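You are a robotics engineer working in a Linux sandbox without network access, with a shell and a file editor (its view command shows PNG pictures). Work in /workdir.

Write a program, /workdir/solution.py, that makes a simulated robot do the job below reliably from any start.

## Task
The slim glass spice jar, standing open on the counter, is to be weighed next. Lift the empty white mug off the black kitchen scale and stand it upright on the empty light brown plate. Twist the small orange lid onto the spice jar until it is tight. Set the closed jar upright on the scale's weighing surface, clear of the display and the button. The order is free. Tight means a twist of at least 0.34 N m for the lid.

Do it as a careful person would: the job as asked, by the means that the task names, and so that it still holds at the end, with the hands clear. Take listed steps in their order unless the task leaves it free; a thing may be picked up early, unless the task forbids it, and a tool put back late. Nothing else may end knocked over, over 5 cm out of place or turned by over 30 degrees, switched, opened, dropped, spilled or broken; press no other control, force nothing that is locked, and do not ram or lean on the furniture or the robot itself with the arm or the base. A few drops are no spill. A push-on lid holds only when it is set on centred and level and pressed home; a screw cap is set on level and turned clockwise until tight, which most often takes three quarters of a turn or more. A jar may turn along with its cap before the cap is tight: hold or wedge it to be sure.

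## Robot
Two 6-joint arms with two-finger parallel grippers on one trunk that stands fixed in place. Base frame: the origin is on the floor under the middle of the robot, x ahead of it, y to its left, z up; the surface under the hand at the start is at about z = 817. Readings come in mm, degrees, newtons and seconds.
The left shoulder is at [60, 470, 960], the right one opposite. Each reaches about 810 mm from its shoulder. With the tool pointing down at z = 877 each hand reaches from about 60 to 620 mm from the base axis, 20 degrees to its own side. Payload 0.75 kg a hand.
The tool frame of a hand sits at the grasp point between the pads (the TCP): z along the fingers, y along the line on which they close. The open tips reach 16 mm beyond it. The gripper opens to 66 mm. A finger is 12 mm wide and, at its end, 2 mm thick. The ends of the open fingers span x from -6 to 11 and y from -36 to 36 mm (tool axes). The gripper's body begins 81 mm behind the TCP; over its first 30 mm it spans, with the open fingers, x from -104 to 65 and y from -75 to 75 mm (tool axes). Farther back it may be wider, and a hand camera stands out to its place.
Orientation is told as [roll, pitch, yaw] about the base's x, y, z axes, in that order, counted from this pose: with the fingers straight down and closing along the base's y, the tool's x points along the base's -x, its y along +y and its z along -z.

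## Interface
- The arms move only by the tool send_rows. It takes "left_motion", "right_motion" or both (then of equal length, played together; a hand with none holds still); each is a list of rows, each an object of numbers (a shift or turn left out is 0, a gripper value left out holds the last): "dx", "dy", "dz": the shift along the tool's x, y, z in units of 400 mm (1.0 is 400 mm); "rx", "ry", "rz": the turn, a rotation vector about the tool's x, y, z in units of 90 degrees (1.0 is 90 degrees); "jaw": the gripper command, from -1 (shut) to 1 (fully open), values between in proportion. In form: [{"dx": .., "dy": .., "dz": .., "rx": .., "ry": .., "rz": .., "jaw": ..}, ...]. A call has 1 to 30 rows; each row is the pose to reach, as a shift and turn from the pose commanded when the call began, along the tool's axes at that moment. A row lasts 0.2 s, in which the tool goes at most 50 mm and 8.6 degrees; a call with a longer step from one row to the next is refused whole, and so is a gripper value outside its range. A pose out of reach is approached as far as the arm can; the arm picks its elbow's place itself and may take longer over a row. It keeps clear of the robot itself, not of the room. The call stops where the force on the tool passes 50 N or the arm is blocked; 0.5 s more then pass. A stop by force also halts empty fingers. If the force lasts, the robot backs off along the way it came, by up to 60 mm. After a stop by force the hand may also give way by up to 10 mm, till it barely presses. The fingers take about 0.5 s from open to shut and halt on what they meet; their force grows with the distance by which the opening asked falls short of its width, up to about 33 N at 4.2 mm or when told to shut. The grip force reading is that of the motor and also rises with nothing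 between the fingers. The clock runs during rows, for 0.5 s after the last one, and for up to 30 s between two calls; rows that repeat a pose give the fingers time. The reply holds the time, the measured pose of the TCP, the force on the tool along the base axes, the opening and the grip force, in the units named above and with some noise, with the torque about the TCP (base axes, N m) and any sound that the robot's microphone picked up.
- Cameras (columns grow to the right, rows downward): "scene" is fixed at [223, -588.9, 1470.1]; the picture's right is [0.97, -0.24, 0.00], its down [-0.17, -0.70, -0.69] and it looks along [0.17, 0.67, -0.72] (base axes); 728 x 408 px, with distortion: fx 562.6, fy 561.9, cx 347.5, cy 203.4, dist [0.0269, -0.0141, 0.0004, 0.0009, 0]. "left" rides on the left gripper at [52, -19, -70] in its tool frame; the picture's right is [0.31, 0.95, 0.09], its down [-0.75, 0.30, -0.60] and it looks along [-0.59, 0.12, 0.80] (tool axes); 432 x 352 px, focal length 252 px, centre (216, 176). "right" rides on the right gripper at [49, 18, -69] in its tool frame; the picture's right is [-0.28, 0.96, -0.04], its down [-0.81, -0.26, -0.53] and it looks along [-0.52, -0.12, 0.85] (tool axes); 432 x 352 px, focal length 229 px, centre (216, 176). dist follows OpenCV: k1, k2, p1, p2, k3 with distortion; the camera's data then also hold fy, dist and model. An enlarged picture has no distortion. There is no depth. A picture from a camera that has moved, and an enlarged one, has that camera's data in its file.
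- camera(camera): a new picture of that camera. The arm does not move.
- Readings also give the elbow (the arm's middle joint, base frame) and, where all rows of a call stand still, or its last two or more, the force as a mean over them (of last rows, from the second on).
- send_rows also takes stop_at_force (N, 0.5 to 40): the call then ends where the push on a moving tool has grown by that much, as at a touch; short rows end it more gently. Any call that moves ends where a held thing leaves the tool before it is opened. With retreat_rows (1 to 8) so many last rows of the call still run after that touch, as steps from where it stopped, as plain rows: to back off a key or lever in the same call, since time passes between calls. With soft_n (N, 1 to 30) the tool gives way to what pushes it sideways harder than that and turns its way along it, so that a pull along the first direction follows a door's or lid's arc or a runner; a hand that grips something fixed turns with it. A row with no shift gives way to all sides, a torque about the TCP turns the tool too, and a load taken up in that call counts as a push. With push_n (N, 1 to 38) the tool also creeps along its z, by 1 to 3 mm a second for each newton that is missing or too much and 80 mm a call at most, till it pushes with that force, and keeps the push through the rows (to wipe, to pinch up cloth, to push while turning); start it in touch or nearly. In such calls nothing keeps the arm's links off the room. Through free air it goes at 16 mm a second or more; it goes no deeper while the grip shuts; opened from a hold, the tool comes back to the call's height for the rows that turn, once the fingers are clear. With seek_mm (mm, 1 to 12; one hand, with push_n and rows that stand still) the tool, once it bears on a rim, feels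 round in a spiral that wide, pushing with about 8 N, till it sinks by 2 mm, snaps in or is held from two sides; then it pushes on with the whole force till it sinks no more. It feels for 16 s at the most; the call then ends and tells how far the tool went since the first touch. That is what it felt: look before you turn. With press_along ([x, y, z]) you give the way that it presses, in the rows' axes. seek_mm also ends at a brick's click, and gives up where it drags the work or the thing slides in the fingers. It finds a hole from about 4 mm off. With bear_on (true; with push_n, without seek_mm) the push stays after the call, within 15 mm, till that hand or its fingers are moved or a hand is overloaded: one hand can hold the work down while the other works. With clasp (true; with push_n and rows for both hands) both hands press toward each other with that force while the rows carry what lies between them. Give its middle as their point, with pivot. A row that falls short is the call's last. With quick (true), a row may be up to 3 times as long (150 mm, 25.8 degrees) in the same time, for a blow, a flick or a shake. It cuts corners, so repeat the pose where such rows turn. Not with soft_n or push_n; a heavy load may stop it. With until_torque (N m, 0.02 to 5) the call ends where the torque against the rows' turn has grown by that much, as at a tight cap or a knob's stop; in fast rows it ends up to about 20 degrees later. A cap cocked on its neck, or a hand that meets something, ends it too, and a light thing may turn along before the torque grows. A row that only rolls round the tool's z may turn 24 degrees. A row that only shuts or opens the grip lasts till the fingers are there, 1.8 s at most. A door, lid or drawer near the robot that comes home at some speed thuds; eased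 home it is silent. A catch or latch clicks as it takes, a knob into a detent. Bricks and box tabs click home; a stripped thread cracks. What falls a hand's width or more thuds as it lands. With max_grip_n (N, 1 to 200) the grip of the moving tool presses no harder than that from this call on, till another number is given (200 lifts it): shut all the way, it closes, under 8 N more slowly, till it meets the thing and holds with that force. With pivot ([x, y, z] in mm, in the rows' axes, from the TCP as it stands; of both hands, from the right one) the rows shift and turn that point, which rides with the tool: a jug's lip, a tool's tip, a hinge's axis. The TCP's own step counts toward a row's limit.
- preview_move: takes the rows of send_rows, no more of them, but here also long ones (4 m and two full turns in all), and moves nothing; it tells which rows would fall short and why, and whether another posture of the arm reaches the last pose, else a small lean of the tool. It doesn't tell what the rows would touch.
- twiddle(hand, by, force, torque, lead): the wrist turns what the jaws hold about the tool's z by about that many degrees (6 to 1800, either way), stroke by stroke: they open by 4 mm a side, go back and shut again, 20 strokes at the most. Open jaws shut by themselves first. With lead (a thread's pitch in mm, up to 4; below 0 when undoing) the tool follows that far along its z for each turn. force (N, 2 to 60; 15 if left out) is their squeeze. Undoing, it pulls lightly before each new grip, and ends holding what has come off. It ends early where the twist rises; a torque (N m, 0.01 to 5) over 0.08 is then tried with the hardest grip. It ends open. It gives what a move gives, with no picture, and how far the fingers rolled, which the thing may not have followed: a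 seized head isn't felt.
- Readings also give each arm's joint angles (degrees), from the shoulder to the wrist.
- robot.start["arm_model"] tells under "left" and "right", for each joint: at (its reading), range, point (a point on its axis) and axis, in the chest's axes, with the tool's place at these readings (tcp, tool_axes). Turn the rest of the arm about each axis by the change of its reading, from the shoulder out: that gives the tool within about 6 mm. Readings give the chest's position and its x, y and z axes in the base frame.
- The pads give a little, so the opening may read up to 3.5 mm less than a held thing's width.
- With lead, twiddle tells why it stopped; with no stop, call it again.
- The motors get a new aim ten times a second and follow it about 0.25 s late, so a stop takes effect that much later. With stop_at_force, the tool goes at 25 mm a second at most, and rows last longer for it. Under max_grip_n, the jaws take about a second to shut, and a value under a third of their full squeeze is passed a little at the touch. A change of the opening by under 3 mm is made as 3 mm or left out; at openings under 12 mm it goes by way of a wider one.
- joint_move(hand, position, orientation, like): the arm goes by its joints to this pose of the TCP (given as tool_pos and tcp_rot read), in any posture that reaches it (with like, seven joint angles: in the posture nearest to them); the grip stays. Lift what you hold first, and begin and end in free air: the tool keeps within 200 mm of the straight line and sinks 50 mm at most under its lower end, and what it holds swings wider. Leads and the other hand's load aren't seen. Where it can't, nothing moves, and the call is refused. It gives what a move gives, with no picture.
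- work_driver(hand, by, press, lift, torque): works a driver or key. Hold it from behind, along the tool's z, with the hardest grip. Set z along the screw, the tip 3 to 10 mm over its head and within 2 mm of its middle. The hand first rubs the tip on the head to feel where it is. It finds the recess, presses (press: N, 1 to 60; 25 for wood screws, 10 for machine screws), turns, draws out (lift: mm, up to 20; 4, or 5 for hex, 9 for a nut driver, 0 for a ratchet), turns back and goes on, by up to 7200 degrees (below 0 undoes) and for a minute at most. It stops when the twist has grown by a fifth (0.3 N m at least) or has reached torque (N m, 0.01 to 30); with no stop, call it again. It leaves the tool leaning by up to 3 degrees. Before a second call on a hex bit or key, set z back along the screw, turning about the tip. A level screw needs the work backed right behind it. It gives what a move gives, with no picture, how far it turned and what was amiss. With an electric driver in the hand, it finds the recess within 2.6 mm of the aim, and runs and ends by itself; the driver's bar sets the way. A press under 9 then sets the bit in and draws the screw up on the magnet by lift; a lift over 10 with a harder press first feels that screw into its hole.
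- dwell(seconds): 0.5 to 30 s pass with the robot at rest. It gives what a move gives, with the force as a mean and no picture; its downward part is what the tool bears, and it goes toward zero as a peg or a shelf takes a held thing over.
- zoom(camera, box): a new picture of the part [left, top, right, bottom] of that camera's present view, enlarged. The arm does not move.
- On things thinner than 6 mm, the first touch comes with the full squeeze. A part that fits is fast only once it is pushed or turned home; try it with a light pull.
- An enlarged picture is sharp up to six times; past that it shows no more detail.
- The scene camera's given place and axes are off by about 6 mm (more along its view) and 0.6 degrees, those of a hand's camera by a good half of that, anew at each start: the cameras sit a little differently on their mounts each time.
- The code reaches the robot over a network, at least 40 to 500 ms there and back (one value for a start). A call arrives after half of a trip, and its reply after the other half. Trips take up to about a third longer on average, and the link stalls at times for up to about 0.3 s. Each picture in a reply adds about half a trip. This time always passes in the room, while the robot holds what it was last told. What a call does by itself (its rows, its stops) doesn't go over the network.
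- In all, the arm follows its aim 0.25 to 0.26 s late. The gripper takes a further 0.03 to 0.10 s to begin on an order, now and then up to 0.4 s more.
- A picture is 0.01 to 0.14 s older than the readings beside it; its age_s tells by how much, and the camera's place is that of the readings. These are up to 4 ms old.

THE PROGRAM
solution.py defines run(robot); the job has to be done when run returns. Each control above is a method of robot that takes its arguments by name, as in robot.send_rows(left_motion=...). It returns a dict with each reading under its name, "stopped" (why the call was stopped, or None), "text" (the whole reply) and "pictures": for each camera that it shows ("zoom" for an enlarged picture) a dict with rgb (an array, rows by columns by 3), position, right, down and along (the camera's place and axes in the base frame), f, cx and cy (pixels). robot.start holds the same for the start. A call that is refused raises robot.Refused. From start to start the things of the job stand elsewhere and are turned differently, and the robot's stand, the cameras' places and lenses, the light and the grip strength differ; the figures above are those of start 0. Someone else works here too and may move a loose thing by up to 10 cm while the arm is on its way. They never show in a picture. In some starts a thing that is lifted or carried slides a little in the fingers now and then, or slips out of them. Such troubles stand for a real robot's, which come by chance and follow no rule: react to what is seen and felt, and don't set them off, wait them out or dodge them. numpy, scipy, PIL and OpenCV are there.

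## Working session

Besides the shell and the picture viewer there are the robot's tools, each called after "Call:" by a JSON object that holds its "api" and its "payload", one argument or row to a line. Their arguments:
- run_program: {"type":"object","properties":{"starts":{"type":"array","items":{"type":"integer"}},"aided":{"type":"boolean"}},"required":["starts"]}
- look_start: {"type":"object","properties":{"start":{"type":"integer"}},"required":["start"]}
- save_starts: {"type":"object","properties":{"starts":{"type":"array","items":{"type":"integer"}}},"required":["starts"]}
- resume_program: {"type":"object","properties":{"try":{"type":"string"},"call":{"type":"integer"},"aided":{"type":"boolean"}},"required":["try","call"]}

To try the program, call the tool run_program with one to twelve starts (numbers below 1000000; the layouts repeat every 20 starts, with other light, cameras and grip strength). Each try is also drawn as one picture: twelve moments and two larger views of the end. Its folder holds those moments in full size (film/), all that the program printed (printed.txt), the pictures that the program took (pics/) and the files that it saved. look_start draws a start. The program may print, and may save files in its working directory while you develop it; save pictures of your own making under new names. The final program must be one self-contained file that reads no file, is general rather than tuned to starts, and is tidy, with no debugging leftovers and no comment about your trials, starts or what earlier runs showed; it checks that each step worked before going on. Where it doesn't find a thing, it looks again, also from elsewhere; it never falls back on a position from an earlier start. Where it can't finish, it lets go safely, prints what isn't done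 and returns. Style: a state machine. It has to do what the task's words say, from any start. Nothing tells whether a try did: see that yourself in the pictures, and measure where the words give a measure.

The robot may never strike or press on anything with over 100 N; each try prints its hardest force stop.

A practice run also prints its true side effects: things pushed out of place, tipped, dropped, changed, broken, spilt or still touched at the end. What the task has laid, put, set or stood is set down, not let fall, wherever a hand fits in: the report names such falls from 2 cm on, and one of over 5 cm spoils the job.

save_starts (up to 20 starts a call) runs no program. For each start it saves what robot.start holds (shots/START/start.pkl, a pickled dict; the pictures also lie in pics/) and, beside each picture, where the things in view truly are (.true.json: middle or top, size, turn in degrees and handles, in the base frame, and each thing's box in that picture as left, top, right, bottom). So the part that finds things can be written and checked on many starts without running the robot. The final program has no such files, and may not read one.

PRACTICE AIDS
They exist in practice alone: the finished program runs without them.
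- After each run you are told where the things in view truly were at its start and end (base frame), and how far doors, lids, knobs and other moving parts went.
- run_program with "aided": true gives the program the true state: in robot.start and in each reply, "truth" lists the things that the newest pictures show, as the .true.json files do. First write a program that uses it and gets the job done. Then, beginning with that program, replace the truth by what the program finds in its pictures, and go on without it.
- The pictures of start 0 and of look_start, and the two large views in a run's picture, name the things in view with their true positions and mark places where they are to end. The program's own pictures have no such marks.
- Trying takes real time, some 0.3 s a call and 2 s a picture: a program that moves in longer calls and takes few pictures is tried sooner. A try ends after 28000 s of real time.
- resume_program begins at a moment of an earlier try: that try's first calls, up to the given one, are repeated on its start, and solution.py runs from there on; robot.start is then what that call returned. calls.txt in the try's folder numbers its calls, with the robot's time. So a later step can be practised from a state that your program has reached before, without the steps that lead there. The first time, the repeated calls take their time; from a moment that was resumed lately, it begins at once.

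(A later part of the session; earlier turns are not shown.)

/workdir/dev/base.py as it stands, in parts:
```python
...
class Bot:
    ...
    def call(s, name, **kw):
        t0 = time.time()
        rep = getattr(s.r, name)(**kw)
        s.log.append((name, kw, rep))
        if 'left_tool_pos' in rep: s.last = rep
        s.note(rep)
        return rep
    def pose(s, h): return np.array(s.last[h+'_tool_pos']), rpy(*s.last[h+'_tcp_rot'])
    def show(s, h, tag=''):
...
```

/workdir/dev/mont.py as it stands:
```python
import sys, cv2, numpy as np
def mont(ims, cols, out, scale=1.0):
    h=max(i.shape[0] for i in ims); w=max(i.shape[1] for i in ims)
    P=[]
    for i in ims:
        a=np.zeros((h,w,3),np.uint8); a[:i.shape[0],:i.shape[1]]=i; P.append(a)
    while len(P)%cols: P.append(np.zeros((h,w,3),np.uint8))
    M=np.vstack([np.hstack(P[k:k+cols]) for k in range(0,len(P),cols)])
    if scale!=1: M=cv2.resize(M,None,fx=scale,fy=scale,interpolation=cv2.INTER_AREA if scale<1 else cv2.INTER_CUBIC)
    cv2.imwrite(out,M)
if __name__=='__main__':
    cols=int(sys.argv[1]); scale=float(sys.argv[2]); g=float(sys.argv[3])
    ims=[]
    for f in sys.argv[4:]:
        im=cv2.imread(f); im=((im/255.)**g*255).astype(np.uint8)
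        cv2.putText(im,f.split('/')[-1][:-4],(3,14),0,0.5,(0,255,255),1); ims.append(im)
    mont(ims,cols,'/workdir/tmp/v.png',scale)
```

Call:
{"api": "run_program", "payload": {
  "starts": [0,2,3,8],
  "aided": true
}}

```text
start 0: the program ran to its end; ended at 78 s after 53 calls; force stops 0; side effects: none; picture: runs/004_start0/film.png
truly, at the start (base frame, mm): enamel mug middle [462.0, 23.0, 875.0], turned 89.0 degrees; spice jar middle [377.0, -167.0, 867.0], turned -56.0 degrees; kitchen scale tare button middle [357.0, -46.0, 836.0], slid to -0.0 (shut 0.0, open 2.0); kitchen scale middle [444.0, 8.0, 826.0], turned -91.0 degrees; plate middle [423.0, 279.0, 828.0], turned -76.0 degrees; lid middle [497.0, -238.0, 826.0], turned 61.0 degrees; teaspoon middle [653.0, -84.0, 824.0], turned 124.0 degrees
truly, at the end (base frame, mm): enamel mug middle [462.0, 23.0, 875.0], turned 89.0 degrees; plate top [423.0, 279.0, 825.0], turned -76.0 degrees; spice jar middle [377.0, -167.0, 867.0], turned -56.0 degrees; dish brush middle [363.0, -711.0, 836.0], turned 77.0 degrees; plate middle [423.0, 279.0, 828.0], turned -76.0 degrees; measuring jug middle [610.0, 481.0, 889.0], turned -34.0 degrees
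truly, parts that move: kitchen scale tare button slides from 0 (shut) to 2 (open) mm: -0 at the start, -0 to -0 on the way, -0 at the end; toaster browning dial turns from 0 (shut) to 250 (open) degrees: 100 at the start, 100 to 100 on the way, 100 at the end; toaster cancel button slides from 0 (shut) to 2 (open) mm: -0 at the start, -0 to -0 on the way, -0 at the end; utensil drawer slides from 0 (shut) to 380 (open) mm: 0 at the start, 0 to 0 on the way, 0 at the end; toaster lever slides from 0 (shut) to 76 (open) mm: -0 at the start, -0 to -0 on the way, -0 at the end; kettle switch turns from 0 (shut) to 14 (open) degrees: 0 at the start, 0 to 0 on the way, 0 at the end; timer dial turns from 0 (shut) to 355 (open) degrees: 0 at the start, 0 to 0 on the way, 0 at the end; right hob knob turns from 0 (shut) to 175 (open) degrees: 0 at the start, 0 to 0 on the way, 0 at the end

start 2: the program ran to its end; ended at 64 s after 53 calls; force stops 0; side effects: none; picture: runs/004_start2/film.png
truly, at the start (base frame, mm): enamel mug middle [431.0, 98.0, 883.0], turned 100.0 degrees; plate top [450.0, 285.0, 833.0], turned -108.0 degrees; spice jar middle [333.0, -99.0, 875.0], turned 40.0 degrees; kitchen scale pan top [433.0, 83.0, 843.0], turned -80.0 degrees; lid middle [423.0, -79.0, 834.0], turned 126.0 degrees; kitchen scale tare button middle [340.0, 11.0, 844.0], slid to -0.0 (shut 0.0, open 2.0); kitchen scale middle [415.0, 80.0, 834.0], turned -80.0 degrees; plate middle [450.0, 285.0, 836.0], turned -108.0 degrees; teaspoon middle [572.0, -43.0, 832.0], turned 46.0 degrees; enamel mug middle [634.0, -139.0, 865.0], turned 157.0 degrees; enamel mug middle [654.0, -262.0, 865.0], turned -133.0 degrees; toaster browning dial middle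 [705.0, 1.0, 863.0], turned to 100.0 degrees (shut 0.0, open 250.0); utensil drawer middle [531.0, -81.0, 641.0], slid to 0.0 (shut 0.0, open 380.0); toaster cancel button middle [701.0, 61.0, 863.0], slid to -0.0 (shut 0.0, open 2.0)
truly, at the end (base frame, mm): enamel mug middle [431.0, 98.0, 883.0], turned 100.0 degrees; plate top [450.0, 285.0, 833.0], turned -108.0 degrees; spice jar middle [333.0, -99.0, 875.0], turned 40.0 degrees; kitchen scale pan top [433.0, 83.0, 843.0], turned -80.0 degrees; dish brush middle [421.0, -558.0, 844.0], turned 108.0 degrees; plate middle [450.0, 285.0, 836.0], turned -108.0 degrees; measuring jug middle [566.0, 573.0, 897.0], turned -86.0 degrees
truly, parts that move: kitchen scale tare button slides from 0 (shut) to 2 (open) mm: -0 at the start, -0 to -0 on the way, -0 at the end; toaster browning dial turns from 0 (shut) to 250 (open) degrees: 100 at the start, 100 to 100 on the way, 100 at the end; utensil drawer slides from 0 (shut) to 380 (open) mm: 0 at the start, 0 to 0 on the way, 0 at the end; toaster cancel button slides from 0 (shut) to 2 (open) mm: -0 at the start, -0 to -0 on the way, -0 at the end; kettle switch turns from 0 (shut) to 14 (open) degrees: 0 at the start, 0 to 0 on the way, 0 at the end; toaster lever slides from 0 (shut) to 76 (open) mm: -0 at the start, -0 to -0 on the way, -0 at the end; timer dial turns from 0 (shut) to 355 (open) degrees: 0 at the start, 0 to 0 on the way, 0 at the end

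start 3: the program ran to its end; ended at 57 s after 53 calls; force stops 0; side effects: none; picture: runs/004_start3/film.png
truly, at the start (base frame, mm): enamel mug middle [442.0, -50.0, 885.0], turned 75.0 degrees; plate top [533.0, 205.0, 836.0], turned -117.0 degrees; spice jar middle [330.0, -174.0, 877.0], turned -164.0 degrees; lid middle [433.0, -245.0, 836.0], turned 125.0 degrees; kitchen scale middle [421.0, -60.0, 836.0], turned -105.0 degrees; kitchen scale tare button middle [323.0, -91.0, 846.0], slid to -0.0 (shut 0.0, open 2.0); enamel mug middle [601.0, -295.0, 867.0], turned 146.0 degrees; plate middle [533.0, 205.0, 839.0], turned -117.0 degrees; enamel mug middle [597.0, -420.0, 867.0], turned -144.0 degrees; teaspoon middle [587.0, -174.0, 834.0], turned 45.0 degrees; toaster browning dial middle [696.0, -172.0, 865.0], turned to 100.0 degrees (shut 0.0, open 250.0); dish brush middle [306.0, -671.0, 847.0], turned 75.0 degrees; toaster cancel button middle [704.0, -112.0, 865.0], slid to -0.0 (shut 0.0, open 2.0); kettle switch middle [794.0, -292.0, 865.0], turned to 0.0 degrees (shut 0.0, open 14.0)
truly, at the end (base frame, mm): enamel mug middle [442.0, -50.0, 885.0], turned 75.0 degrees; plate top [533.0, 205.0, 836.0], turned -117.0 degrees; spice jar middle [330.0, -174.0, 877.0], turned -164.0 degrees; dish brush middle [306.0, -671.0, 847.0], turned 75.0 degrees; lid middle [433.0, -245.0, 836.0], turned 125.0 degrees
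truly, parts that move: kitchen scale tare button slides from 0 (shut) to 2 (open) mm: -0 at the start, -0 to -0 on the way, -0 at the end; toaster browning dial turns from 0 (shut) to 250 (open) degrees: 100 at the start, 100 to 100 on the way, 100 at the end; toaster cancel button slides from 0 (shut) to 2 (open) mm: -0 at the start, -0 to -0 on the way, -0 at the end; kettle switch turns from 0 (shut) to 14 (open) degrees: 0 at the start, 0 to 0 on the way, 0 at the end; toaster lever slides from 0 (shut) to 76 (open) mm: -0 at the start, -0 to -0 on the way, -0 at the end; utensil drawer slides from 0 (shut) to 380 (open) mm: 0 at the start, 0 to 0 on the way, 0 at the end; timer dial turns from 0 (shut) to 355 (open) degrees: 0 at the start, 0 to 0 on the way, 0 at the end

start 8: the program ran to its end; ended at 62 s after 53 calls; force stops 0; side effects: none; picture: runs/004_start8/film.png
truly, at the start (base frame, mm): enamel mug middle [477.0, -31.0, 885.0], turned 68.0 degrees; plate top [560.0, 154.0, 836.0], turned -5.0 degrees; spice jar middle [385.0, -185.0, 877.0], turned 66.0 degrees; kitchen scale pan top [471.0, -45.0, 845.0], turned -112.0 degrees; kitchen scale tare button middle [354.0, -56.0, 846.0], slid to -0.0 (shut 0.0, open 2.0); kitchen scale middle [455.0, -38.0, 836.0], turned -112.0 degrees; lid middle [550.0, -227.0, 836.0], turned 119.0 degrees; plate middle [560.0, 154.0, 839.0], turned -5.0 degrees; enamel mug middle [646.0, -309.0, 867.0], turned 145.0 degrees; enamel mug middle [641.0, -434.0, 867.0], turned -145.0 degrees; teaspoon middle [644.0, -148.0, 834.0], turned 36.0 degrees; toaster browning dial middle [743.0, -186.0, 865.0], turned to 100.0 degrees (shut 0.0, open 250.0); toaster cancel button middle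 [752.0, -126.0, 865.0], slid to -0.0 (shut 0.0, open 2.0); dish brush middle [348.0, -684.0, 847.0], turned 99.0 degrees
truly, at the end (base frame, mm): enamel mug middle [477.0, -31.0, 885.0], turned 68.0 degrees; plate top [560.0, 154.0, 836.0], turned -5.0 degrees; spice jar middle [385.0, -185.0, 877.0], turned 66.0 degrees; kitchen scale pan top [471.0, -45.0, 845.0], turned -112.0 degrees; dish brush middle [348.0, -684.0, 847.0], turned 99.0 degrees; tea towel middle [46.0, 728.0, 956.0], its own corners [[193.0, 733.0, 838.0], [-91.0, 750.0, 843.0], [-89.0, 725.0, 845.0], [186.0, 706.0, 849.0]], 7% lying open
truly, parts that move: kitchen scale tare button slides from 0 (shut) to 2 (open) mm: -0 at the start, -0 to -0 on the way, -0 at the end; toaster browning dial turns from 0 (shut) to 250 (open) degrees: 100 at the start, 100 to 100 on the way, 100 at the end; toaster cancel button slides from 0 (shut) to 2 (open) mm: -0 at the start, -0 to -0 on the way, -0 at the end; utensil drawer slides from 0 (shut) to 380 (open) mm: 0 at the start, 0 to 0 on the way, 0 at the end; kettle switch turns from 0 (shut) to 14 (open) degrees: 0 at the start, 0 to 0 on the way, 0 at the end; toaster lever slides from 0 (shut) to 76 (open) mm: -0 at the start, -0 to -0 on the way, -0 at the end; timer dial turns from 0 (shut) to 355 (open) degrees: 0 at the start, 0 to 0 on the way, 0 at the end
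```

```bash
cd /workdir && cat runs/004_start3/show.txt | cut -c1-90 && cd runs/004_start3/pics && python3 /workdir/dev/mont.py 6 0.7 1 $(ls *_right.png | tail -n +2) $(ls *_left.png | tail -n +2)
```

```text
1  l t2.2 [ 331.5  327.4 1096.8] [-0.3  0.3  0. ] F [11.1 -5.6  4.3] T [-0.14, -0.45, 0.06
2  r t3.6 [ 399.  -172.6 1058.7] [ 0.1 -0.1 -0.2] F [-12.  -12.1  -8. ] T [0.13, -0.24, 0.
4  r t5.2 [ 399.5 -168.  1057.1] [ 0.2 25.6  0.4] F [-22.  -14.9 -10.2] T [0.12, -0.33, -0
6  r t7.4 [ 402.4 -168.6 1043.1] [ 0.5  2.1 44.4] F [16.4 13.7  6. ] T [-0.12, 0.25, 0.01]
8  r t9.5 [ 400.9 -169.4 1055.5] [-0.3  0.3 90.2] F [ 5.5  4.1 -3. ] T [0.22, -0.2, -0.03]
10  r t11.4 [ 398.7 -169.8 1058.2] [ -0.3  -0.3 135.1] F [8.9 7.7 2.9] T [-0.1, -0.01, -0.
12  r t13.4 [ 399.4 -171.5 1058.6] [-0.1  0.  90.5] F [10.6  9.8  3.3] T [-0.16, 0.26, 0.0
14  r t15.4 [ 398.6 -170.7 1060.1] [ 0.  -0.1 45.1] F [2.4 2.3 0.1] T [-0.14, 0.13, -0.01]
16  r t16.8 [ 400.9 -168.9  984.6] [-0.1 -1.  44.7] F [4.9 4.6 4.4] T [-0.26, 0.14, 0.03] 
18  r t18.4 [ 329.6 -248.8  970.3] [ 0.2  0.8 44.7] F [10.   9.7  0.4] T [-0.23, 0.13, 0.0
20  r t20.6 [ 498.1 -251.   986. ] [ -0.9  -0.7 100. ] F [-16.7  -7.9  -4.7] T [0.08, -0.2
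22  r t24.0 [402.9 -32.  993.9] [-0.9  0.   0.5] F [-4.6 -6.5 -0.8] T [0.16, -0.07, 0.03] 
24  r t25.9 [ 399.1 -166.4 1045.9] [-0.8  1.  -0.5] F [16.4 14.   6.3] T [-0.24, 0.17, -0.
26  r t27.9 [ 332.3 -330.3 1101.3] [ 1.3 -0.5  0. ] F [10.8  5.5  4.3] T [0.07, -0.35, -0.
27  l t29.7 [ 396.9  174.8 1061.7] [-0.4 -0.5  0.1] F [-11.3  12.8  -9.1] T [-0.34, -0.3, 
29  l t31.3 [ 398.8  168.1 1058. ] [ 0.1 25.6 -0.1] F [-22.4  14.9 -10.7] T [-0.18, -0.36,
31  l t33.4 [ 402.7  169.9 1044.7] [ -0.7   1.9 -44.2] F [ 16.6 -13.6   6.4] T [0.18, 0.35
33  l t35.4 [ 400.2  170.3 1055.7] [  0.2   0.3 -90.1] F [11.8 -9.2  3. ] T [0.06, 0.2, -0
35  l t37.4 [ 399.5  168.8 1057.3] [   0.4    0.  -135.1] F [ 14.3 -11.4   3.8] T [0.0, 0.
37  l t39.4 [ 398.2  169.8 1057.9] [ -0.1  -0.1 -90.9] F [ 8.9 -7.4  3.2] T [0.19, 0.34, -
39  l t41.4 [ 399.   170.5 1058.8] [  0.1   0.  -45.1] F [ 3.6 -4.6 -0.6] T [0.18, 0.29, -
41  l t42.8 [401.  168.3 988.2] [  0.1  -1.1 -44.8] F [ 4.5 -5.6  4.9] T [0.31, 0.26, -0.0
43  l t44.3 [330.3 248.1 968.5] [ -0.1   0.7 -44.8] F [10.4 -9.7  1.7] T [0.33, 0.29, 0.0]
45  l t46.5 [496.  251.3 987.2] [  0.8  -0.7 -99.6] F [-17.9   8.5  -5.2] T [-0.23, -0.35,
47  l t49.9 [ 384.    34.3 1014.7] [ 0.3 -0.2 -0.6] F [-16.1  21.4 -10.2] T [-0.34, -0.18,
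49  l t51.9 [ 399.   165.3 1045.2] [1.  1.2 0.2] F [ 15.8 -13.7   6.6] T [0.36, 0.26, 0.06
51  l t54.6 [ 250.1  454.9 1151.1] [-1.5 -1.   0.2] F [ 7.8 -1.9  5.2] T [0.03, -0.41, 0.0
52  r t56.4 [ 248.5 -451.8 1152.1] [ 0.8 -0.7  0. ] F [7.5 1.4 6.4] T [0.02, -0.27, -0.03]
```

View /workdir/tmp/v.png

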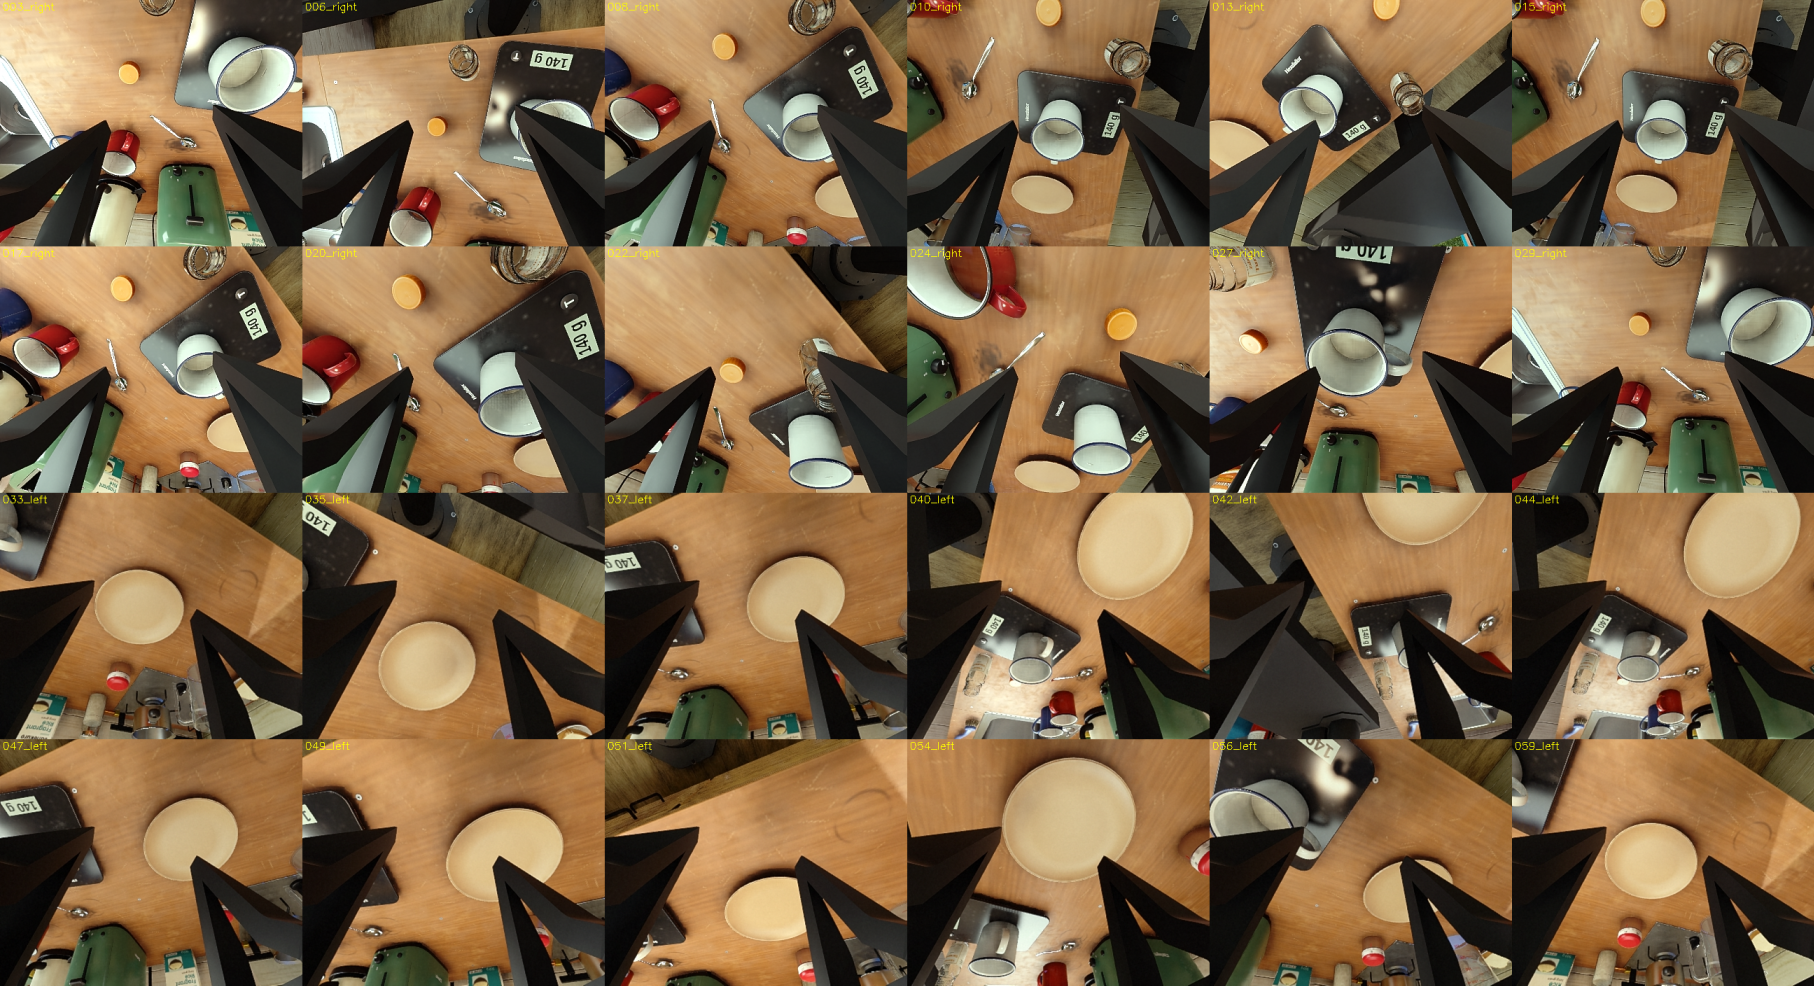

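```bash
cd /workdir && cat > dev/an2.py <<'EOF'
import sys; sys.path.insert(0,'/workdir/dev')
from base import *; from mont import mont
L=pickle.load(open('runs/003_start2/log.pkl','rb'))
ims=[]
for n,kw,r in L[9:12]:
    c=r['pictures']['zoom']; im=c['rgb'][:,:,::-1].copy()
    for t in r['truth']:
        if 'box' in t:
            b=t['box']; print(t['name'],b)
            b=b if isinstance(b,list) else list(b.values())[0]
            cv2.rectangle(im,tuple(b[:2]),tuple(b[2:]),(255,0,255),1)
        else: print(t)
    ims.append(im)
mont(ims,3,'tmp/v.png',0.7)
EOF
python3 dev/an2.py | cut -c1-250
```

```text
{'name': 'enamel mug', 'centre': [431.0, 98.0, 883.0], 'size': [118.0, 86.0, 80.0], 'yaw': 100.0, 'tilt': 0, 'foot_top_z': [843.0, 923.0], 'handles': [[421.0, 154.0, 894.0]]}
{'name': 'plate', 'top': [450.0, 285.0, 833.0], 'size': [116.0, 116.0], 'yaw': -108.0}
{'name': 'spice jar', 'centre': [333.0, -99.0, 875.0], 'size': [43.0, 43.0, 100.0], 'yaw': 40.0, 'tilt': 0, 'foot_top_z': [825.0, 925.0]}
{'name': 'kitchen scale pan', 'top': [433.0, 83.0, 843.0], 'size': [146.0, 140.0], 'yaw': -80.0}
{'name': 'plate', 'centre': [450.0, 285.0, 836.0], 'size': [188.0, 188.0, 24.0], 'yaw': -108.0, 'tilt': 0, 'foot_top_z': [825.0, 848.0]}
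{'name': 'kitchen scale', 'centre': [415.0, 80.0, 834.0], 'size': [170.0, 220.0, 18.0], 'yaw': -80.0, 'tilt': 0, 'foot_top_z': [825.0, 843.0]}
{'name': 'lid', 'centre': [423.0, -79.0, 834.0], 'size': [39.0, 39.0, 18.0], 'yaw': 126.0, 'tilt': 0, 'foot_top_z': [825.0, 843.0]}
{'name': 'dish brush', 'centre': [421.0, -558.0, 844.0], 'size': [250.0, 50.0, 39.0], 'yaw': 108.0, 'tilt': 0, 'foot_top_z': [825.0, 864.0], 'handles': [[442.0, -620.0, 838.0]]}
{'name': 'kitchen scale tare button', 'centre': [340.0, 11.0, 844.0], 'handles': [[340.0, 11.0, 845.0]], 'moves': 'slides', 'axis': [0.0, 0.0, -1.0], 'now': -0.0, 'shut_open': [0.0, 2.0]}
{'name': 'enamel mug', 'centre': [654.0, -262.0, 865.0], 'size': [118.0, 86.0, 80.0], 'yaw': -133.0, 'tilt': 0, 'foot_top_z': [825.0, 905.0], 'handles': [[615.0, -303.0, 876.0]]}
{'name': 'measuring jug', 'centre': [566.0, 573.0, 897.0], 'size': [173.0, 120.0, 145.0], 'yaw': -86.0, 'tilt': 0, 'foot_top_z': [825.0, 970.0], 'handles': [[571.0, 493.0, 904.0]]}
{'name': 'enamel mug', 'centre': [634.0, -139.0, 865.0], 'size': [118.0, 86.0, 80.0], 'yaw': 157.0, 'tilt': 0, 'foot_top_z': [825.0, 905.0], 'handles': [[582.0, -116.0, 876.0]]}
{'name': 'teaspoon', 'centre': [572.0, -43.0, 832.0], 'size': [140.0, 29.0, 14.0], 'yaw': 46.0, 'tilt': 0, 'foot_top_z': [825.0, 839.0], 'handles': [[559.0, -57.0, 831.0]]}
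{'name': 'enamel mug', 'centre': [431.0, 98.0, 883.0], 'size': [118.0, 86.0, 80.0], 'yaw': 100.0, 'tilt': 0, 'foot_top_z': [843.0, 923.0], 'handles': [[421.0, 154.0, 894.0]]}
{'name': 'plate', 'top': [450.0, 285.0, 833.0], 'size': [116.0, 116.0], 'yaw': -108.0}
{'name': 'spice jar', 'centre': [333.0, -99.0, 875.0], 'size': [43.0, 43.0, 100.0], 'yaw': 40.0, 'tilt': 0, 'foot_top_z': [825.0, 925.0]}
{'name': 'kitchen scale pan', 'top': [433.0, 83.0, 843.0], 'size': [146.0, 140.0], 'yaw': -80.0}
{'name': 'plate', 'centre': [450.0, 285.0, 836.0], 'size': [188.0, 188.0, 24.0], 'yaw': -108.0, 'tilt': 0, 'foot_top_z': [825.0, 848.0]}
{'name': 'kitchen scale', 'centre': [415.0, 80.0, 834.0], 'size': [170.0, 220.0, 18.0], 'yaw': -80.0, 'tilt': 0, 'foot_top_z': [825.0, 843.0]}
{'name': 'lid', 'centre': [423.0, -79.0, 834.0], 'size': [39.0, 39.0, 18.0], 'yaw': 126.0, 'tilt': 0, 'foot_top_z': [825.0, 843.0]}
{'name': 'dish brush', 'centre': [421.0, -558.0, 844.0], 'size': [250.0, 50.0, 39.0], 'yaw': 108.0, 'tilt': 0, 'foot_top_z': [825.0, 864.0], 'handles': [[442.0, -620.0, 838.0]]}
{'name': 'kitchen scale tare button', 'centre': [340.0, 11.0, 844.0], 'handles': [[340.0, 11.0, 845.0]], 'moves': 'slides', 'axis': [0.0, 0.0, -1.0], 'now': -0.0, 'shut_open': [0.0, 2.0]}
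{'name': 'enamel mug', 'centre': [654.0, -262.0, 865.0], 'size': [118.0, 86.0, 80.0], 'yaw': -133.0, 'tilt': 0, 'foot_top_z': [825.0, 905.0], 'handles': [[615.0, -303.0, 876.0]]}
{'name': 'measuring jug', 'centre': [566.0, 573.0, 897.0], 'size': [173.0, 120.0, 145.0], 'yaw': -86.0, 'tilt': 0, 'foot_top_z': [825.0, 970.0], 'handles': [[571.0, 493.0, 904.0]]}
{'name': 'enamel mug', 'centre': [634.0, -139.0, 865.0], 'size': [118.0, 86.0, 80.0], 'yaw': 157.0, 'tilt': 0, 'foot_top_z': [825.0, 905.0], 'handles': [[582.0, -116.0, 876.0]]}
{'name': 'teaspoon', 'centre': [572.0, -43.0, 832.0], 'size': [140.0, 29.0, 14.0], 'yaw': 46.0, 'tilt': 0, 'foot_top_z': [825.0, 839.0], 'handles': [[559.0, -57.0, 831.0]]}
{'name': 'enamel mug', 'centre': [431.0, 98.0, 883.0], 'size': [118.0, 86.0, 80.0], 'yaw': 100.0, 'tilt': 0, 'foot_top_z': [843.0, 923.0], 'handles': [[421.0, 154.0, 894.0]]}
{'name': 'plate', 'top': [450.0, 285.0, 833.0], 'size': [116.0, 116.0], 'yaw': -108.0}
{'name': 'spice jar', 'centre': [333.0, -99.0, 875.0], 'size': [43.0, 43.0, 100.0], 'yaw': 40.0, 'tilt': 0, 'foot_top_z': [825.0, 925.0]}
{'name': 'kitchen scale pan', 'top': [433.0, 83.0, 843.0], 'size': [146.0, 140.0], 'yaw': -80.0}
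{'name': 'plate', 'centre': [450.0, 285.0, 836.0], 'size': [188.0, 188.0, 24.0], 'yaw': -108.0, 'tilt': 0, 'foot_top_z': [825.0, 848.0]}
{'name': 'kitchen scale', 'centre': [415.0, 80.0, 834.0], 'size': [170.0, 220.0, 18.0], 'yaw': -80.0, 'tilt': 0, 'foot_top_z': [825.0, 843.0]}
{'name': 'lid', 'centre': [423.0, -79.0, 834.0], 'size': [39.0, 39.0, 18.0], 'yaw': 126.0, 'tilt': 0, 'foot_top_z': [825.0, 843.0]}
{'name': 'dish brush', 'centre': [421.0, -558.0, 844.0], 'size': [250.0, 50.0, 39.0], 'yaw': 108.0, 'tilt': 0, 'foot_top_z': [825.0, 864.0], 'handles': [[442.0, -620.0, 838.0]]}
{'name': 'kitchen scale tare button', 'centre': [340.0, 11.0, 844.0], 'handles': [[340.0, 11.0, 845.0]], 'moves': 'slides', 'axis': [0.0, 0.0, -1.0], 'now': -0.0, 'shut_open': [0.0, 2.0]}
{'name': 'enamel mug', 'centre': [654.0, -262.0, 865.0], 'size': [118.0, 86.0, 80.0], 'yaw': -133.0, 'tilt': 0, 'foot_top_z': [825.0, 905.0], 'handles': [[615.0, -303.0, 876.0]]}
{'name': 'measuring jug', 'centre': [566.0, 573.0, 897.0], 'size': [173.0, 120.0, 145.0], 'yaw': -86.0, 'tilt': 0, 'foot_top_z': [825.0, 970.0], 'handles': [[571.0, 493.0, 904.0]]}
{'name': 'enamel mug', 'centre': [634.0, -139.0, 865.0], 'size': [118.0, 86.0, 80.0], 'yaw': 157.0, 'tilt': 0, 'foot_top_z': [825.0, 905.0], 'handles': [[582.0, -116.0, 876.0]]}
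{'name': 'teaspoon', 'centre': [572.0, -43.0, 832.0], 'size': [140.0, 29.0, 14.0], 'yaw': 46.0, 'tilt': 0, 'foot_top_z': [825.0, 839.0], 'handles': [[559.0, -57.0, 831.0]]}
```

```bash
cd /workdir && cat > dev/vis0.py <<'EOF'
import sys; sys.path.insert(0,'/workdir/dev')
from base import *; from mont import mont
from scipy.optimize import least_squares
from scipy.ndimage import map_coordinates
class Cam:
    def __init__(s,c=None,C=None,R=None):
        s.c=c; s.C=np.array(c['position']) if C is None else C
        if R is None:
            U,_,V=np.linalg.svd(np.column_stack([c['right'],c['down'],c['along']])); R=U@V
        s.R=R
    def proj(s,P):
        v=(P-s.C)@s.R; z=np.maximum(v[...,2],1); x=v[...,0]/z; y=v[...,1]/z; c=s.c
        if 'dist' in c:
            k1,k2,p1,p2,k3=c['dist']; r2=x*x+y*y; k=1+r2*(k1+r2*(k2+r2*k3))
            x,y=x*k+2*p1*x*y+p2*(r2+2*x*x), y*k+p1*(r2+2*y*y)+2*p2*x*y
        return np.stack([c['cx']-.5+c['f']*x, c['cy']-.5+c.get('fy',c['f'])*y],-1)
    def moved(s,x,piv):
        D=Rot.from_rotvec(np.radians(x[:3])).as_matrix()
        return Cam(s.c,piv+D@(s.C-piv)+x[3:6],D@s.R)
def ring(c,r,z,n,C=None,side=0):
    a=np.arange(n)*2*np.pi/n; e=np.stack([np.cos(a),np.sin(a),0*a],1)
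    P=np.r_[c[:2],z]+r*e; T=np.stack([-e[:,1],e[:,0],0*a],1)
    if side:
        k=((C-P)*e).sum(1)*side>0; P,T=P[k],T[k]
    return P,T
def rrect(c,yaw,w,l,r,z,step=8):
    P=[];T=[]
    for k,(sx,sy) in enumerate([(1,1),(-1,1),(-1,-1),(1,-1)]):
        for a in np.radians(k*90+np.array([15,45,75])):
            P.append([sx*(w/2-r)+r*np.cos(a),sy*(l/2-r)+r*np.sin(a)]);T.append([-np.sin(a),np.cos(a)])
    for s in (1,-1):
        for t in np.arange(-l/2+r,l/2-r+.1,step): P.append([s*w/2,t]);T.append([0,s])
        for t in np.arange(-w/2+r,w/2-r+.1,step): P.append([t,s*l/2]);T.append([-s,0])
    a=np.radians(yaw); M=np.array([[np.cos(a),-np.sin(a)],[np.sin(a),np.cos(a)]])
    P=np.array(P)@M.T+c[:2];T=np.array(T)@M.T
    return np.c_[P,np.full(len(P),z)],np.c_[T,np.zeros(len(T))]
def samp(im,U):
    sh=U.shape[:-1]; U=U.reshape(-1,2).astype(np.float32); n=len(U); m=-(-n//1024)
    U=np.resize(U,(m*1024,2)).reshape(m,1024,2)
    o=cv2.remap(im,U,None,cv2.INTER_LINEAR,borderMode=cv2.BORDER_CONSTANT)
    return o.reshape((m*1024,)+im.shape[2:])[:n].reshape(sh+im.shape[2:])
def truth_of(L):
    T={}
    for n,kw,r in L:
        for t in r.get('truth',[]):
            c=t.get('centre',t.get('top'))
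            if t['name']=='enamel mug' and c[0]>560 and c[1]<-100: T['omug%d'%c[1]]=t; continue
            T.setdefault(t['name']+('' if 'centre' in t else ' top'),t)
    return T
def fk(m,q,upto=7):
    R=np.eye(3); t=np.zeros(3)
    for j in range(upto):
        a=np.array(m['axis'][j]); 
        if not a.any(): continue
        D=Rot.from_rotvec(a/np.linalg.norm(a)*np.radians(q[j]-m['at'][j])).as_matrix(); p=np.array(m['point'][j])
        t=t+R@(p-D@p); R=R@D
    U,_,V=np.linalg.svd(np.array(m['tool_axes']).T)
    return R@m['tcp']+t+[0,0,960], R@U@V
EOF
cat > dev/an3.py <<'EOF'
from vis0 import *
def model(T,C):
    z0=T['lid']['foot_top_z'][0]; out=[]
    out.append(ring(np.array(T['plate']['centre']),94,z0+22.5,60))
    out.append(rrect(np.array(T['kitchen scale']['centre']),T['kitchen scale']['yaw'],170,220,20,z0+16))
    c=np.array(T['lid']['centre']); out.append(ring(c,19.3,z0+17.5,40,C,-1)); out.append(ring(c,19.5,z0,40,C,1))
    for k,t in T.items():
        if 'mug' in k: out.append(ring(np.array(t['centre']),39.6,t['foot_top_z'][1]-1.7,50))
    return np.vstack([o[0] for o in out]),np.vstack([o[1] for o in out])
def solve(c,piv,T,x0=None):
    lab=cv2.cvtColor(c['rgb'].astype(np.float32)/255,cv2.COLOR_RGB2Lab); cam=Cam(c)
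    P,Tn=model(T,cam.C)
    ok=c['mask'].astype(np.float32)
    def score(x,G):
        cm=cam.moved(x,piv); U=cm.proj(P); t=cm.proj(P+Tn)-U; t/=np.linalg.norm(t,axis=1)[:,None]+1e-9
        g=samp(G,U); e=np.linalg.norm(g[:,:3]*t[:,1:2]-g[:,3:]*t[:,:1],axis=1); f=np.linalg.norm(g[:,:3]*t[:,:1]+g[:,3:]*t[:,1:2],axis=1)
        return ((e-f)/(e+f+.7)*samp(ok,U)).sum()
    def grad(s):
        b=cv2.GaussianBlur(lab,(0,0),s); return np.dstack([cv2.Sobel(b,-1,1,0)/8,cv2.Sobel(b,-1,0,1)/8])
    G=grad(2.); best=(-1e9,None)
    rng=np.random.default_rng(0)
    X=np.c_[rng.normal(0,3,(1500,3)),rng.normal(0,4,(1500,3))]
    for it in range(5):
        S=np.array([score(x,G) for x in X]); o=np.argsort(-S)[:20]
        X=np.vstack([X[o],np.repeat(X[o],20,0)+rng.normal(0,1,(400,6))*[.7,.7,.7,2.5,2.5,2.5]*.7**it])
    x=X[0]; b=cv2.GaussianBlur(lab,(0,0),.7)
    for w in (4,3,2,2):
        cm=cam.moved(x,piv); U=cm.proj(P); t=cm.proj(P+Tn)-U; t/=np.linalg.norm(t,axis=1)[:,None]+1e-9; N=np.c_[t[:,1],-t[:,0]]
        d=np.arange(-w,w+.1,.25); Q=U[:,None]+N[:,None]*d[None,:,None]
        g=np.linalg.norm(samp(b,Q+N[:,None]*.5)-samp(b,Q-N[:,None]*.5),axis=-1); k=(g*np.exp(-(d/w)**2)).argmax(1)
        for _ in range(4):
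            ii=np.arange(len(k)); k=np.clip(k,1,len(d)-2); k=k+np.argmax([g[ii,k-1],g[ii,k],g[ii,k+1]],0)-1
        good=(samp(ok,Q).min(1)>.99)&(k>0)&(k<len(d)-1)&(g.max(1)>1.5); E=U+N*d[k][:,None]
        f=lambda x: np.r_[((cam.moved(x,piv).proj(P[good])-E[good])*N[good]).sum(1),x[3:]/15]
        r=least_squares(f,x,loss='cauchy',f_scale=.6); x=r.x
    sd=np.sqrt(np.diag(np.linalg.inv(r.jac.T@r.jac+1e-9*np.eye(6))))
    im=c['rgb'][:,:,::-1].copy()
    for u in cam.moved(x,piv).proj(P): cv2.circle(im,tuple(np.clip(u.round(),-9,999).astype(int)),1,(0,255,0),-1)
    return x,sd,np.mean(np.abs(r.fun)<.8),good.sum(),im
if __name__=='__main__':
  out={}
  for st in [0,2,3,8]:
    L=pickle.load(open(f'/workdir/runs/004_start{st}/log.pkl','rb')); T=truth_of(L); ims=[]
    for h in ['right','left']:
        V=[(r['pictures'][h],L[i-1][2]) for i,(n,kw,r) in enumerate(L) if n=='camera' and h in r['pictures']]
        m=np.percentile([v[0]['rgb'].max(2) for v in V],70,axis=0)>70
        m=cv2.erode(m.astype(np.uint8),np.ones((7,7)),borderValue=0)
        for c,r in V:
            c['mask']=m; x,sd,fr,n,im=solve(c,np.array(r[h+'_tool_pos']),T); ims.append(im)
            out.setdefault((st,h),[]).append((x,sd,fr,n,r,{k:v for k,v in c.items() if k not in('rgb','mask')}))
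            if st in (2,3): print(st,h[0],np.array(r[h+'_tool_pos']).round(),np.round(r[h+'_tcp_rot'])[1:],x,'%.1f %.2f'%(sd[3:].max(),fr),n)
    if st==3: mont(ims,6,'/workdir/tmp/v.png',.7)
  pickle.dump(out,open('/workdir/tmp/poses.pkl','wb'))
EOF
cd dev && time python3 an3.py
```

```text
2 r [ 397. -170. 1058.] [-0.  0.] [ 1.   6.1 -0.6  7.8  6.6  4.6] 2.0 0.74 122
2 r [ 401. -170. 1055.] [26. -0.] [ 3.   7.5  3.5 21.6  2.  -1. ] 12.4 0.97 34
2 r [ 403. -169. 1040.] [ 2. 44.] [  5.    3.2   3.9   4.5  -0.7 -21.1] 1.9 0.69 98
2 r [ 400. -171. 1056.] [ 0. 90.] [ 1.6  3.3  2.6 -5.8 -2.   0.1] 1.3 0.80 213
2 r [ 399. -170. 1056.] [  0. 135.] [ 1.7  3.1  2.7 -5.4 -5.6 -2.1] 1.6 0.89 120
2 r [ 398. -170. 1057.] [-0. 91.] [ 1.7  3.5  2.4 -5.4 -1.6 -1.3] 1.1 0.88 206
2 r [ 399. -171. 1058.] [-0. 45.] [ 3.4  4.6  2.9  3.5 -4.1 -6.4] 1.9 0.74 104
2 r [ 402. -169.  986.] [-1. 45.] [ 1.8  5.9  1.6  4.  -0.3  4.4] 1.8 0.86 89
2 r [ 330. -248.  965.] [ 1. 45.] [ 1.2  3.7  0.6 -5.1  3.3  3.9] 3.5 0.95 75
2 r [ 496. -252.  985.] [-0. 99.] [ 2.2  2.2  2.2 -5.5 -0.9 -0.2] 1.0 0.86 157
2 r [402. -33. 996.] [-0.  0.] [ 2.8  6.4  3.1 11.3 -5.1  2.8] 1.6 0.83 118
2 r [ 400. -166. 1041.] [ 1. -0.] [ 1.2  6.1 -0.7  6.9  5.1  3.9] 1.7 0.77 119
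2 l [ 396.  174. 1058.] [-0.  0.] [ 2.2  0.2  0.2  5.3  8.2 -6.4] 1.4 0.90 101
2 l [ 399.  168. 1054.] [26. -0.] [ 2.2  1.5  0.6  6.5  7.6 -4.9] 1.0 0.88 126
2 l [ 404.  170. 1043.] [  2. -44.] [ 3.2 -0.1 -0.2  4.7  2.5 -8.2] 0.9 0.81 121
2 l [ 400.  169. 1054.] [  0. -90.] [ 2.6  0.7  0.5  8.2  1.8 -5. ] 1.0 0.76 166
2 l [ 399.  170. 1055.] [   0. -135.] [ 1.9 -0.3  0.7  1.8  2.6 -7.6] 0.9 0.81 111
2 l [ 399.  171. 1055.] [  0. -91.] [ 2.7  0.1  0.6  5.7  1.5 -4.2] 0.9 0.79 160
2 l [ 398.  171. 1057.] [  0. -45.] [ 3.2 -0.1 -0.1  4.8  2.2 -8.7] 0.7 0.76 148
2 l [401. 168. 985.] [ -1. -45.] [  3.3  -1.7   0.2   5.1   1.8 -14.4] 0.7 0.78 90
2 l [331. 248. 970.] [  1. -45.] [ 3.  -0.1 -0.2  7.3  3.1 -7.9] 0.7 0.85 114
2 l [496. 254. 982.] [  -0. -100.] [ 2.5 -2.7  0.2 -4.5 -2.  -9.5] 0.6 0.74 118
2 l [ 384.   30. 1013.] [-0. -0.] [ 2.1 -0.3  1.5  3.1  5.2 -4.7] 0.8 0.73 113
2 l [ 400.  165. 1045.] [1. 0.] [ 2.5 -0.   0.3  4.7  7.  -7.9] 1.1 0.86 98
3 r [ 399. -173. 1059.] [-0. -0.] [-1.6  2.5  2.  14.9  3.7  2.6] 1.6 0.73 115
3 r [ 400. -168. 1057.] [26.  0.] [ -0.7   0.9   2.    9.6  -4.2 -11.4] 1.0 0.72 131
3 r [ 402. -169. 1043.] [ 2. 44.] [ -0.7  -0.1   3.5  12.4  -4.7 -11.9] 0.9 0.76 179
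3 r [ 401. -169. 1056.] [ 0. 90.] [-3.3 -2.5  2.8 -0.2  4.8 -5.3] 1.1 0.78 187
3 r [ 399. -170. 1058.] [ -0. 135.] [-2.8 -2.5  2.5 -2.3  2.9 -8.1] 1.1 0.74 129
3 r [ 399. -172. 1059.] [ 0. 90.] [-3.3 -2.4  2.7 -0.3  4.8 -4.8] 1.1 0.80 188
3 r [ 399. -171. 1060.] [-0. 45.] [ -0.7   0.3   3.4  15.   -4.8 -11.1] 0.9 0.71 184
3 r [ 401. -169.  985.] [-1. 45.] [-1.2 -0.5  4.2  9.9 -2.7 -8.9] 0.7 0.80 139
3 r [ 330. -249.  970.] [ 1. 45.] [-4.4  1.   2.2  3.7  6.   7.2] 1.0 0.75 117
3 r [ 498. -251.  986.] [ -1. 100.] [-3.3  0.   3.4  5.1  1.4 -3.3] 0.8 0.85 164
3 r [403. -32. 994.] [0. 0.] [-2.2 -2.7  2.5 -3.4  0.9 -8.5] 1.5 0.71 113
3 r [ 399. -166. 1046.] [ 1. -0.] [-2.3  2.5  1.7 14.2  7.3  2.2] 1.6 0.69 101
3 l [ 397.  175. 1062.] [-0.  0.] [-0.7 -0.3  3.2 -2.  -4.9 -2.4] 2.0 0.99 83
3 l [ 399.  168. 1058.] [26. -0.] [ 0.4 -0.4  3.  -3.1 -2.6 -2.8] 2.5 1.00 82
3 l [ 403.  170. 1045.] [  2. -44.] [-0.6 -0.2  2.9 -2.1 -1.6 -1.9] 1.2 0.98 85
3 l [ 400.  170. 1056.] [  0. -90.] [-0.   0.3  2.3 -0.  -1.3  0.4] 0.8 0.79 212
3 l [ 400.  169. 1057.] [   0. -135.] [-0.8 -0.9  3.  -1.8  0.9 -3.1] 1.2 0.91 110
3 l [ 398.  170. 1058.] [ -0. -91.] [-0.1  0.3  2.4  0.2 -1.  -0.1] 0.9 0.67 234
3 l [ 399.  170. 1059.] [  0. -45.] [ 0.1 -0.2  3.8 -1.4 -7.  -3. ] 1.5 0.91 89
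3 l [401. 168. 988.] [ -1. -45.] [-0.7 -0.3  2.9 -2.5 -1.6 -2. ] 0.8 0.99 79
3 l [330. 248. 968.] [  1. -45.] [-0.4 -0.6  3.  -0.2 -3.8 -2.6] 3.1 0.97 66
3 l [496. 251. 987.] [  -1. -100.] [ 1.  -2.3  4.2 -7.4 -5.3 -1.2] 0.9 0.70 162
3 l [ 384.   34. 1015.] [-0. -1.] [-0.5  1.   3.2 -1.  -5.6  2. ] 1.1 0.87 90
3 l [ 399.  165. 1045.] [1. 0.] [-0.6 -0.4  3.2 -2.  -4.9 -2.4] 1.6 1.00 80
real	0m32.348s
user	0m32.431s
sys	0m0.133s
```

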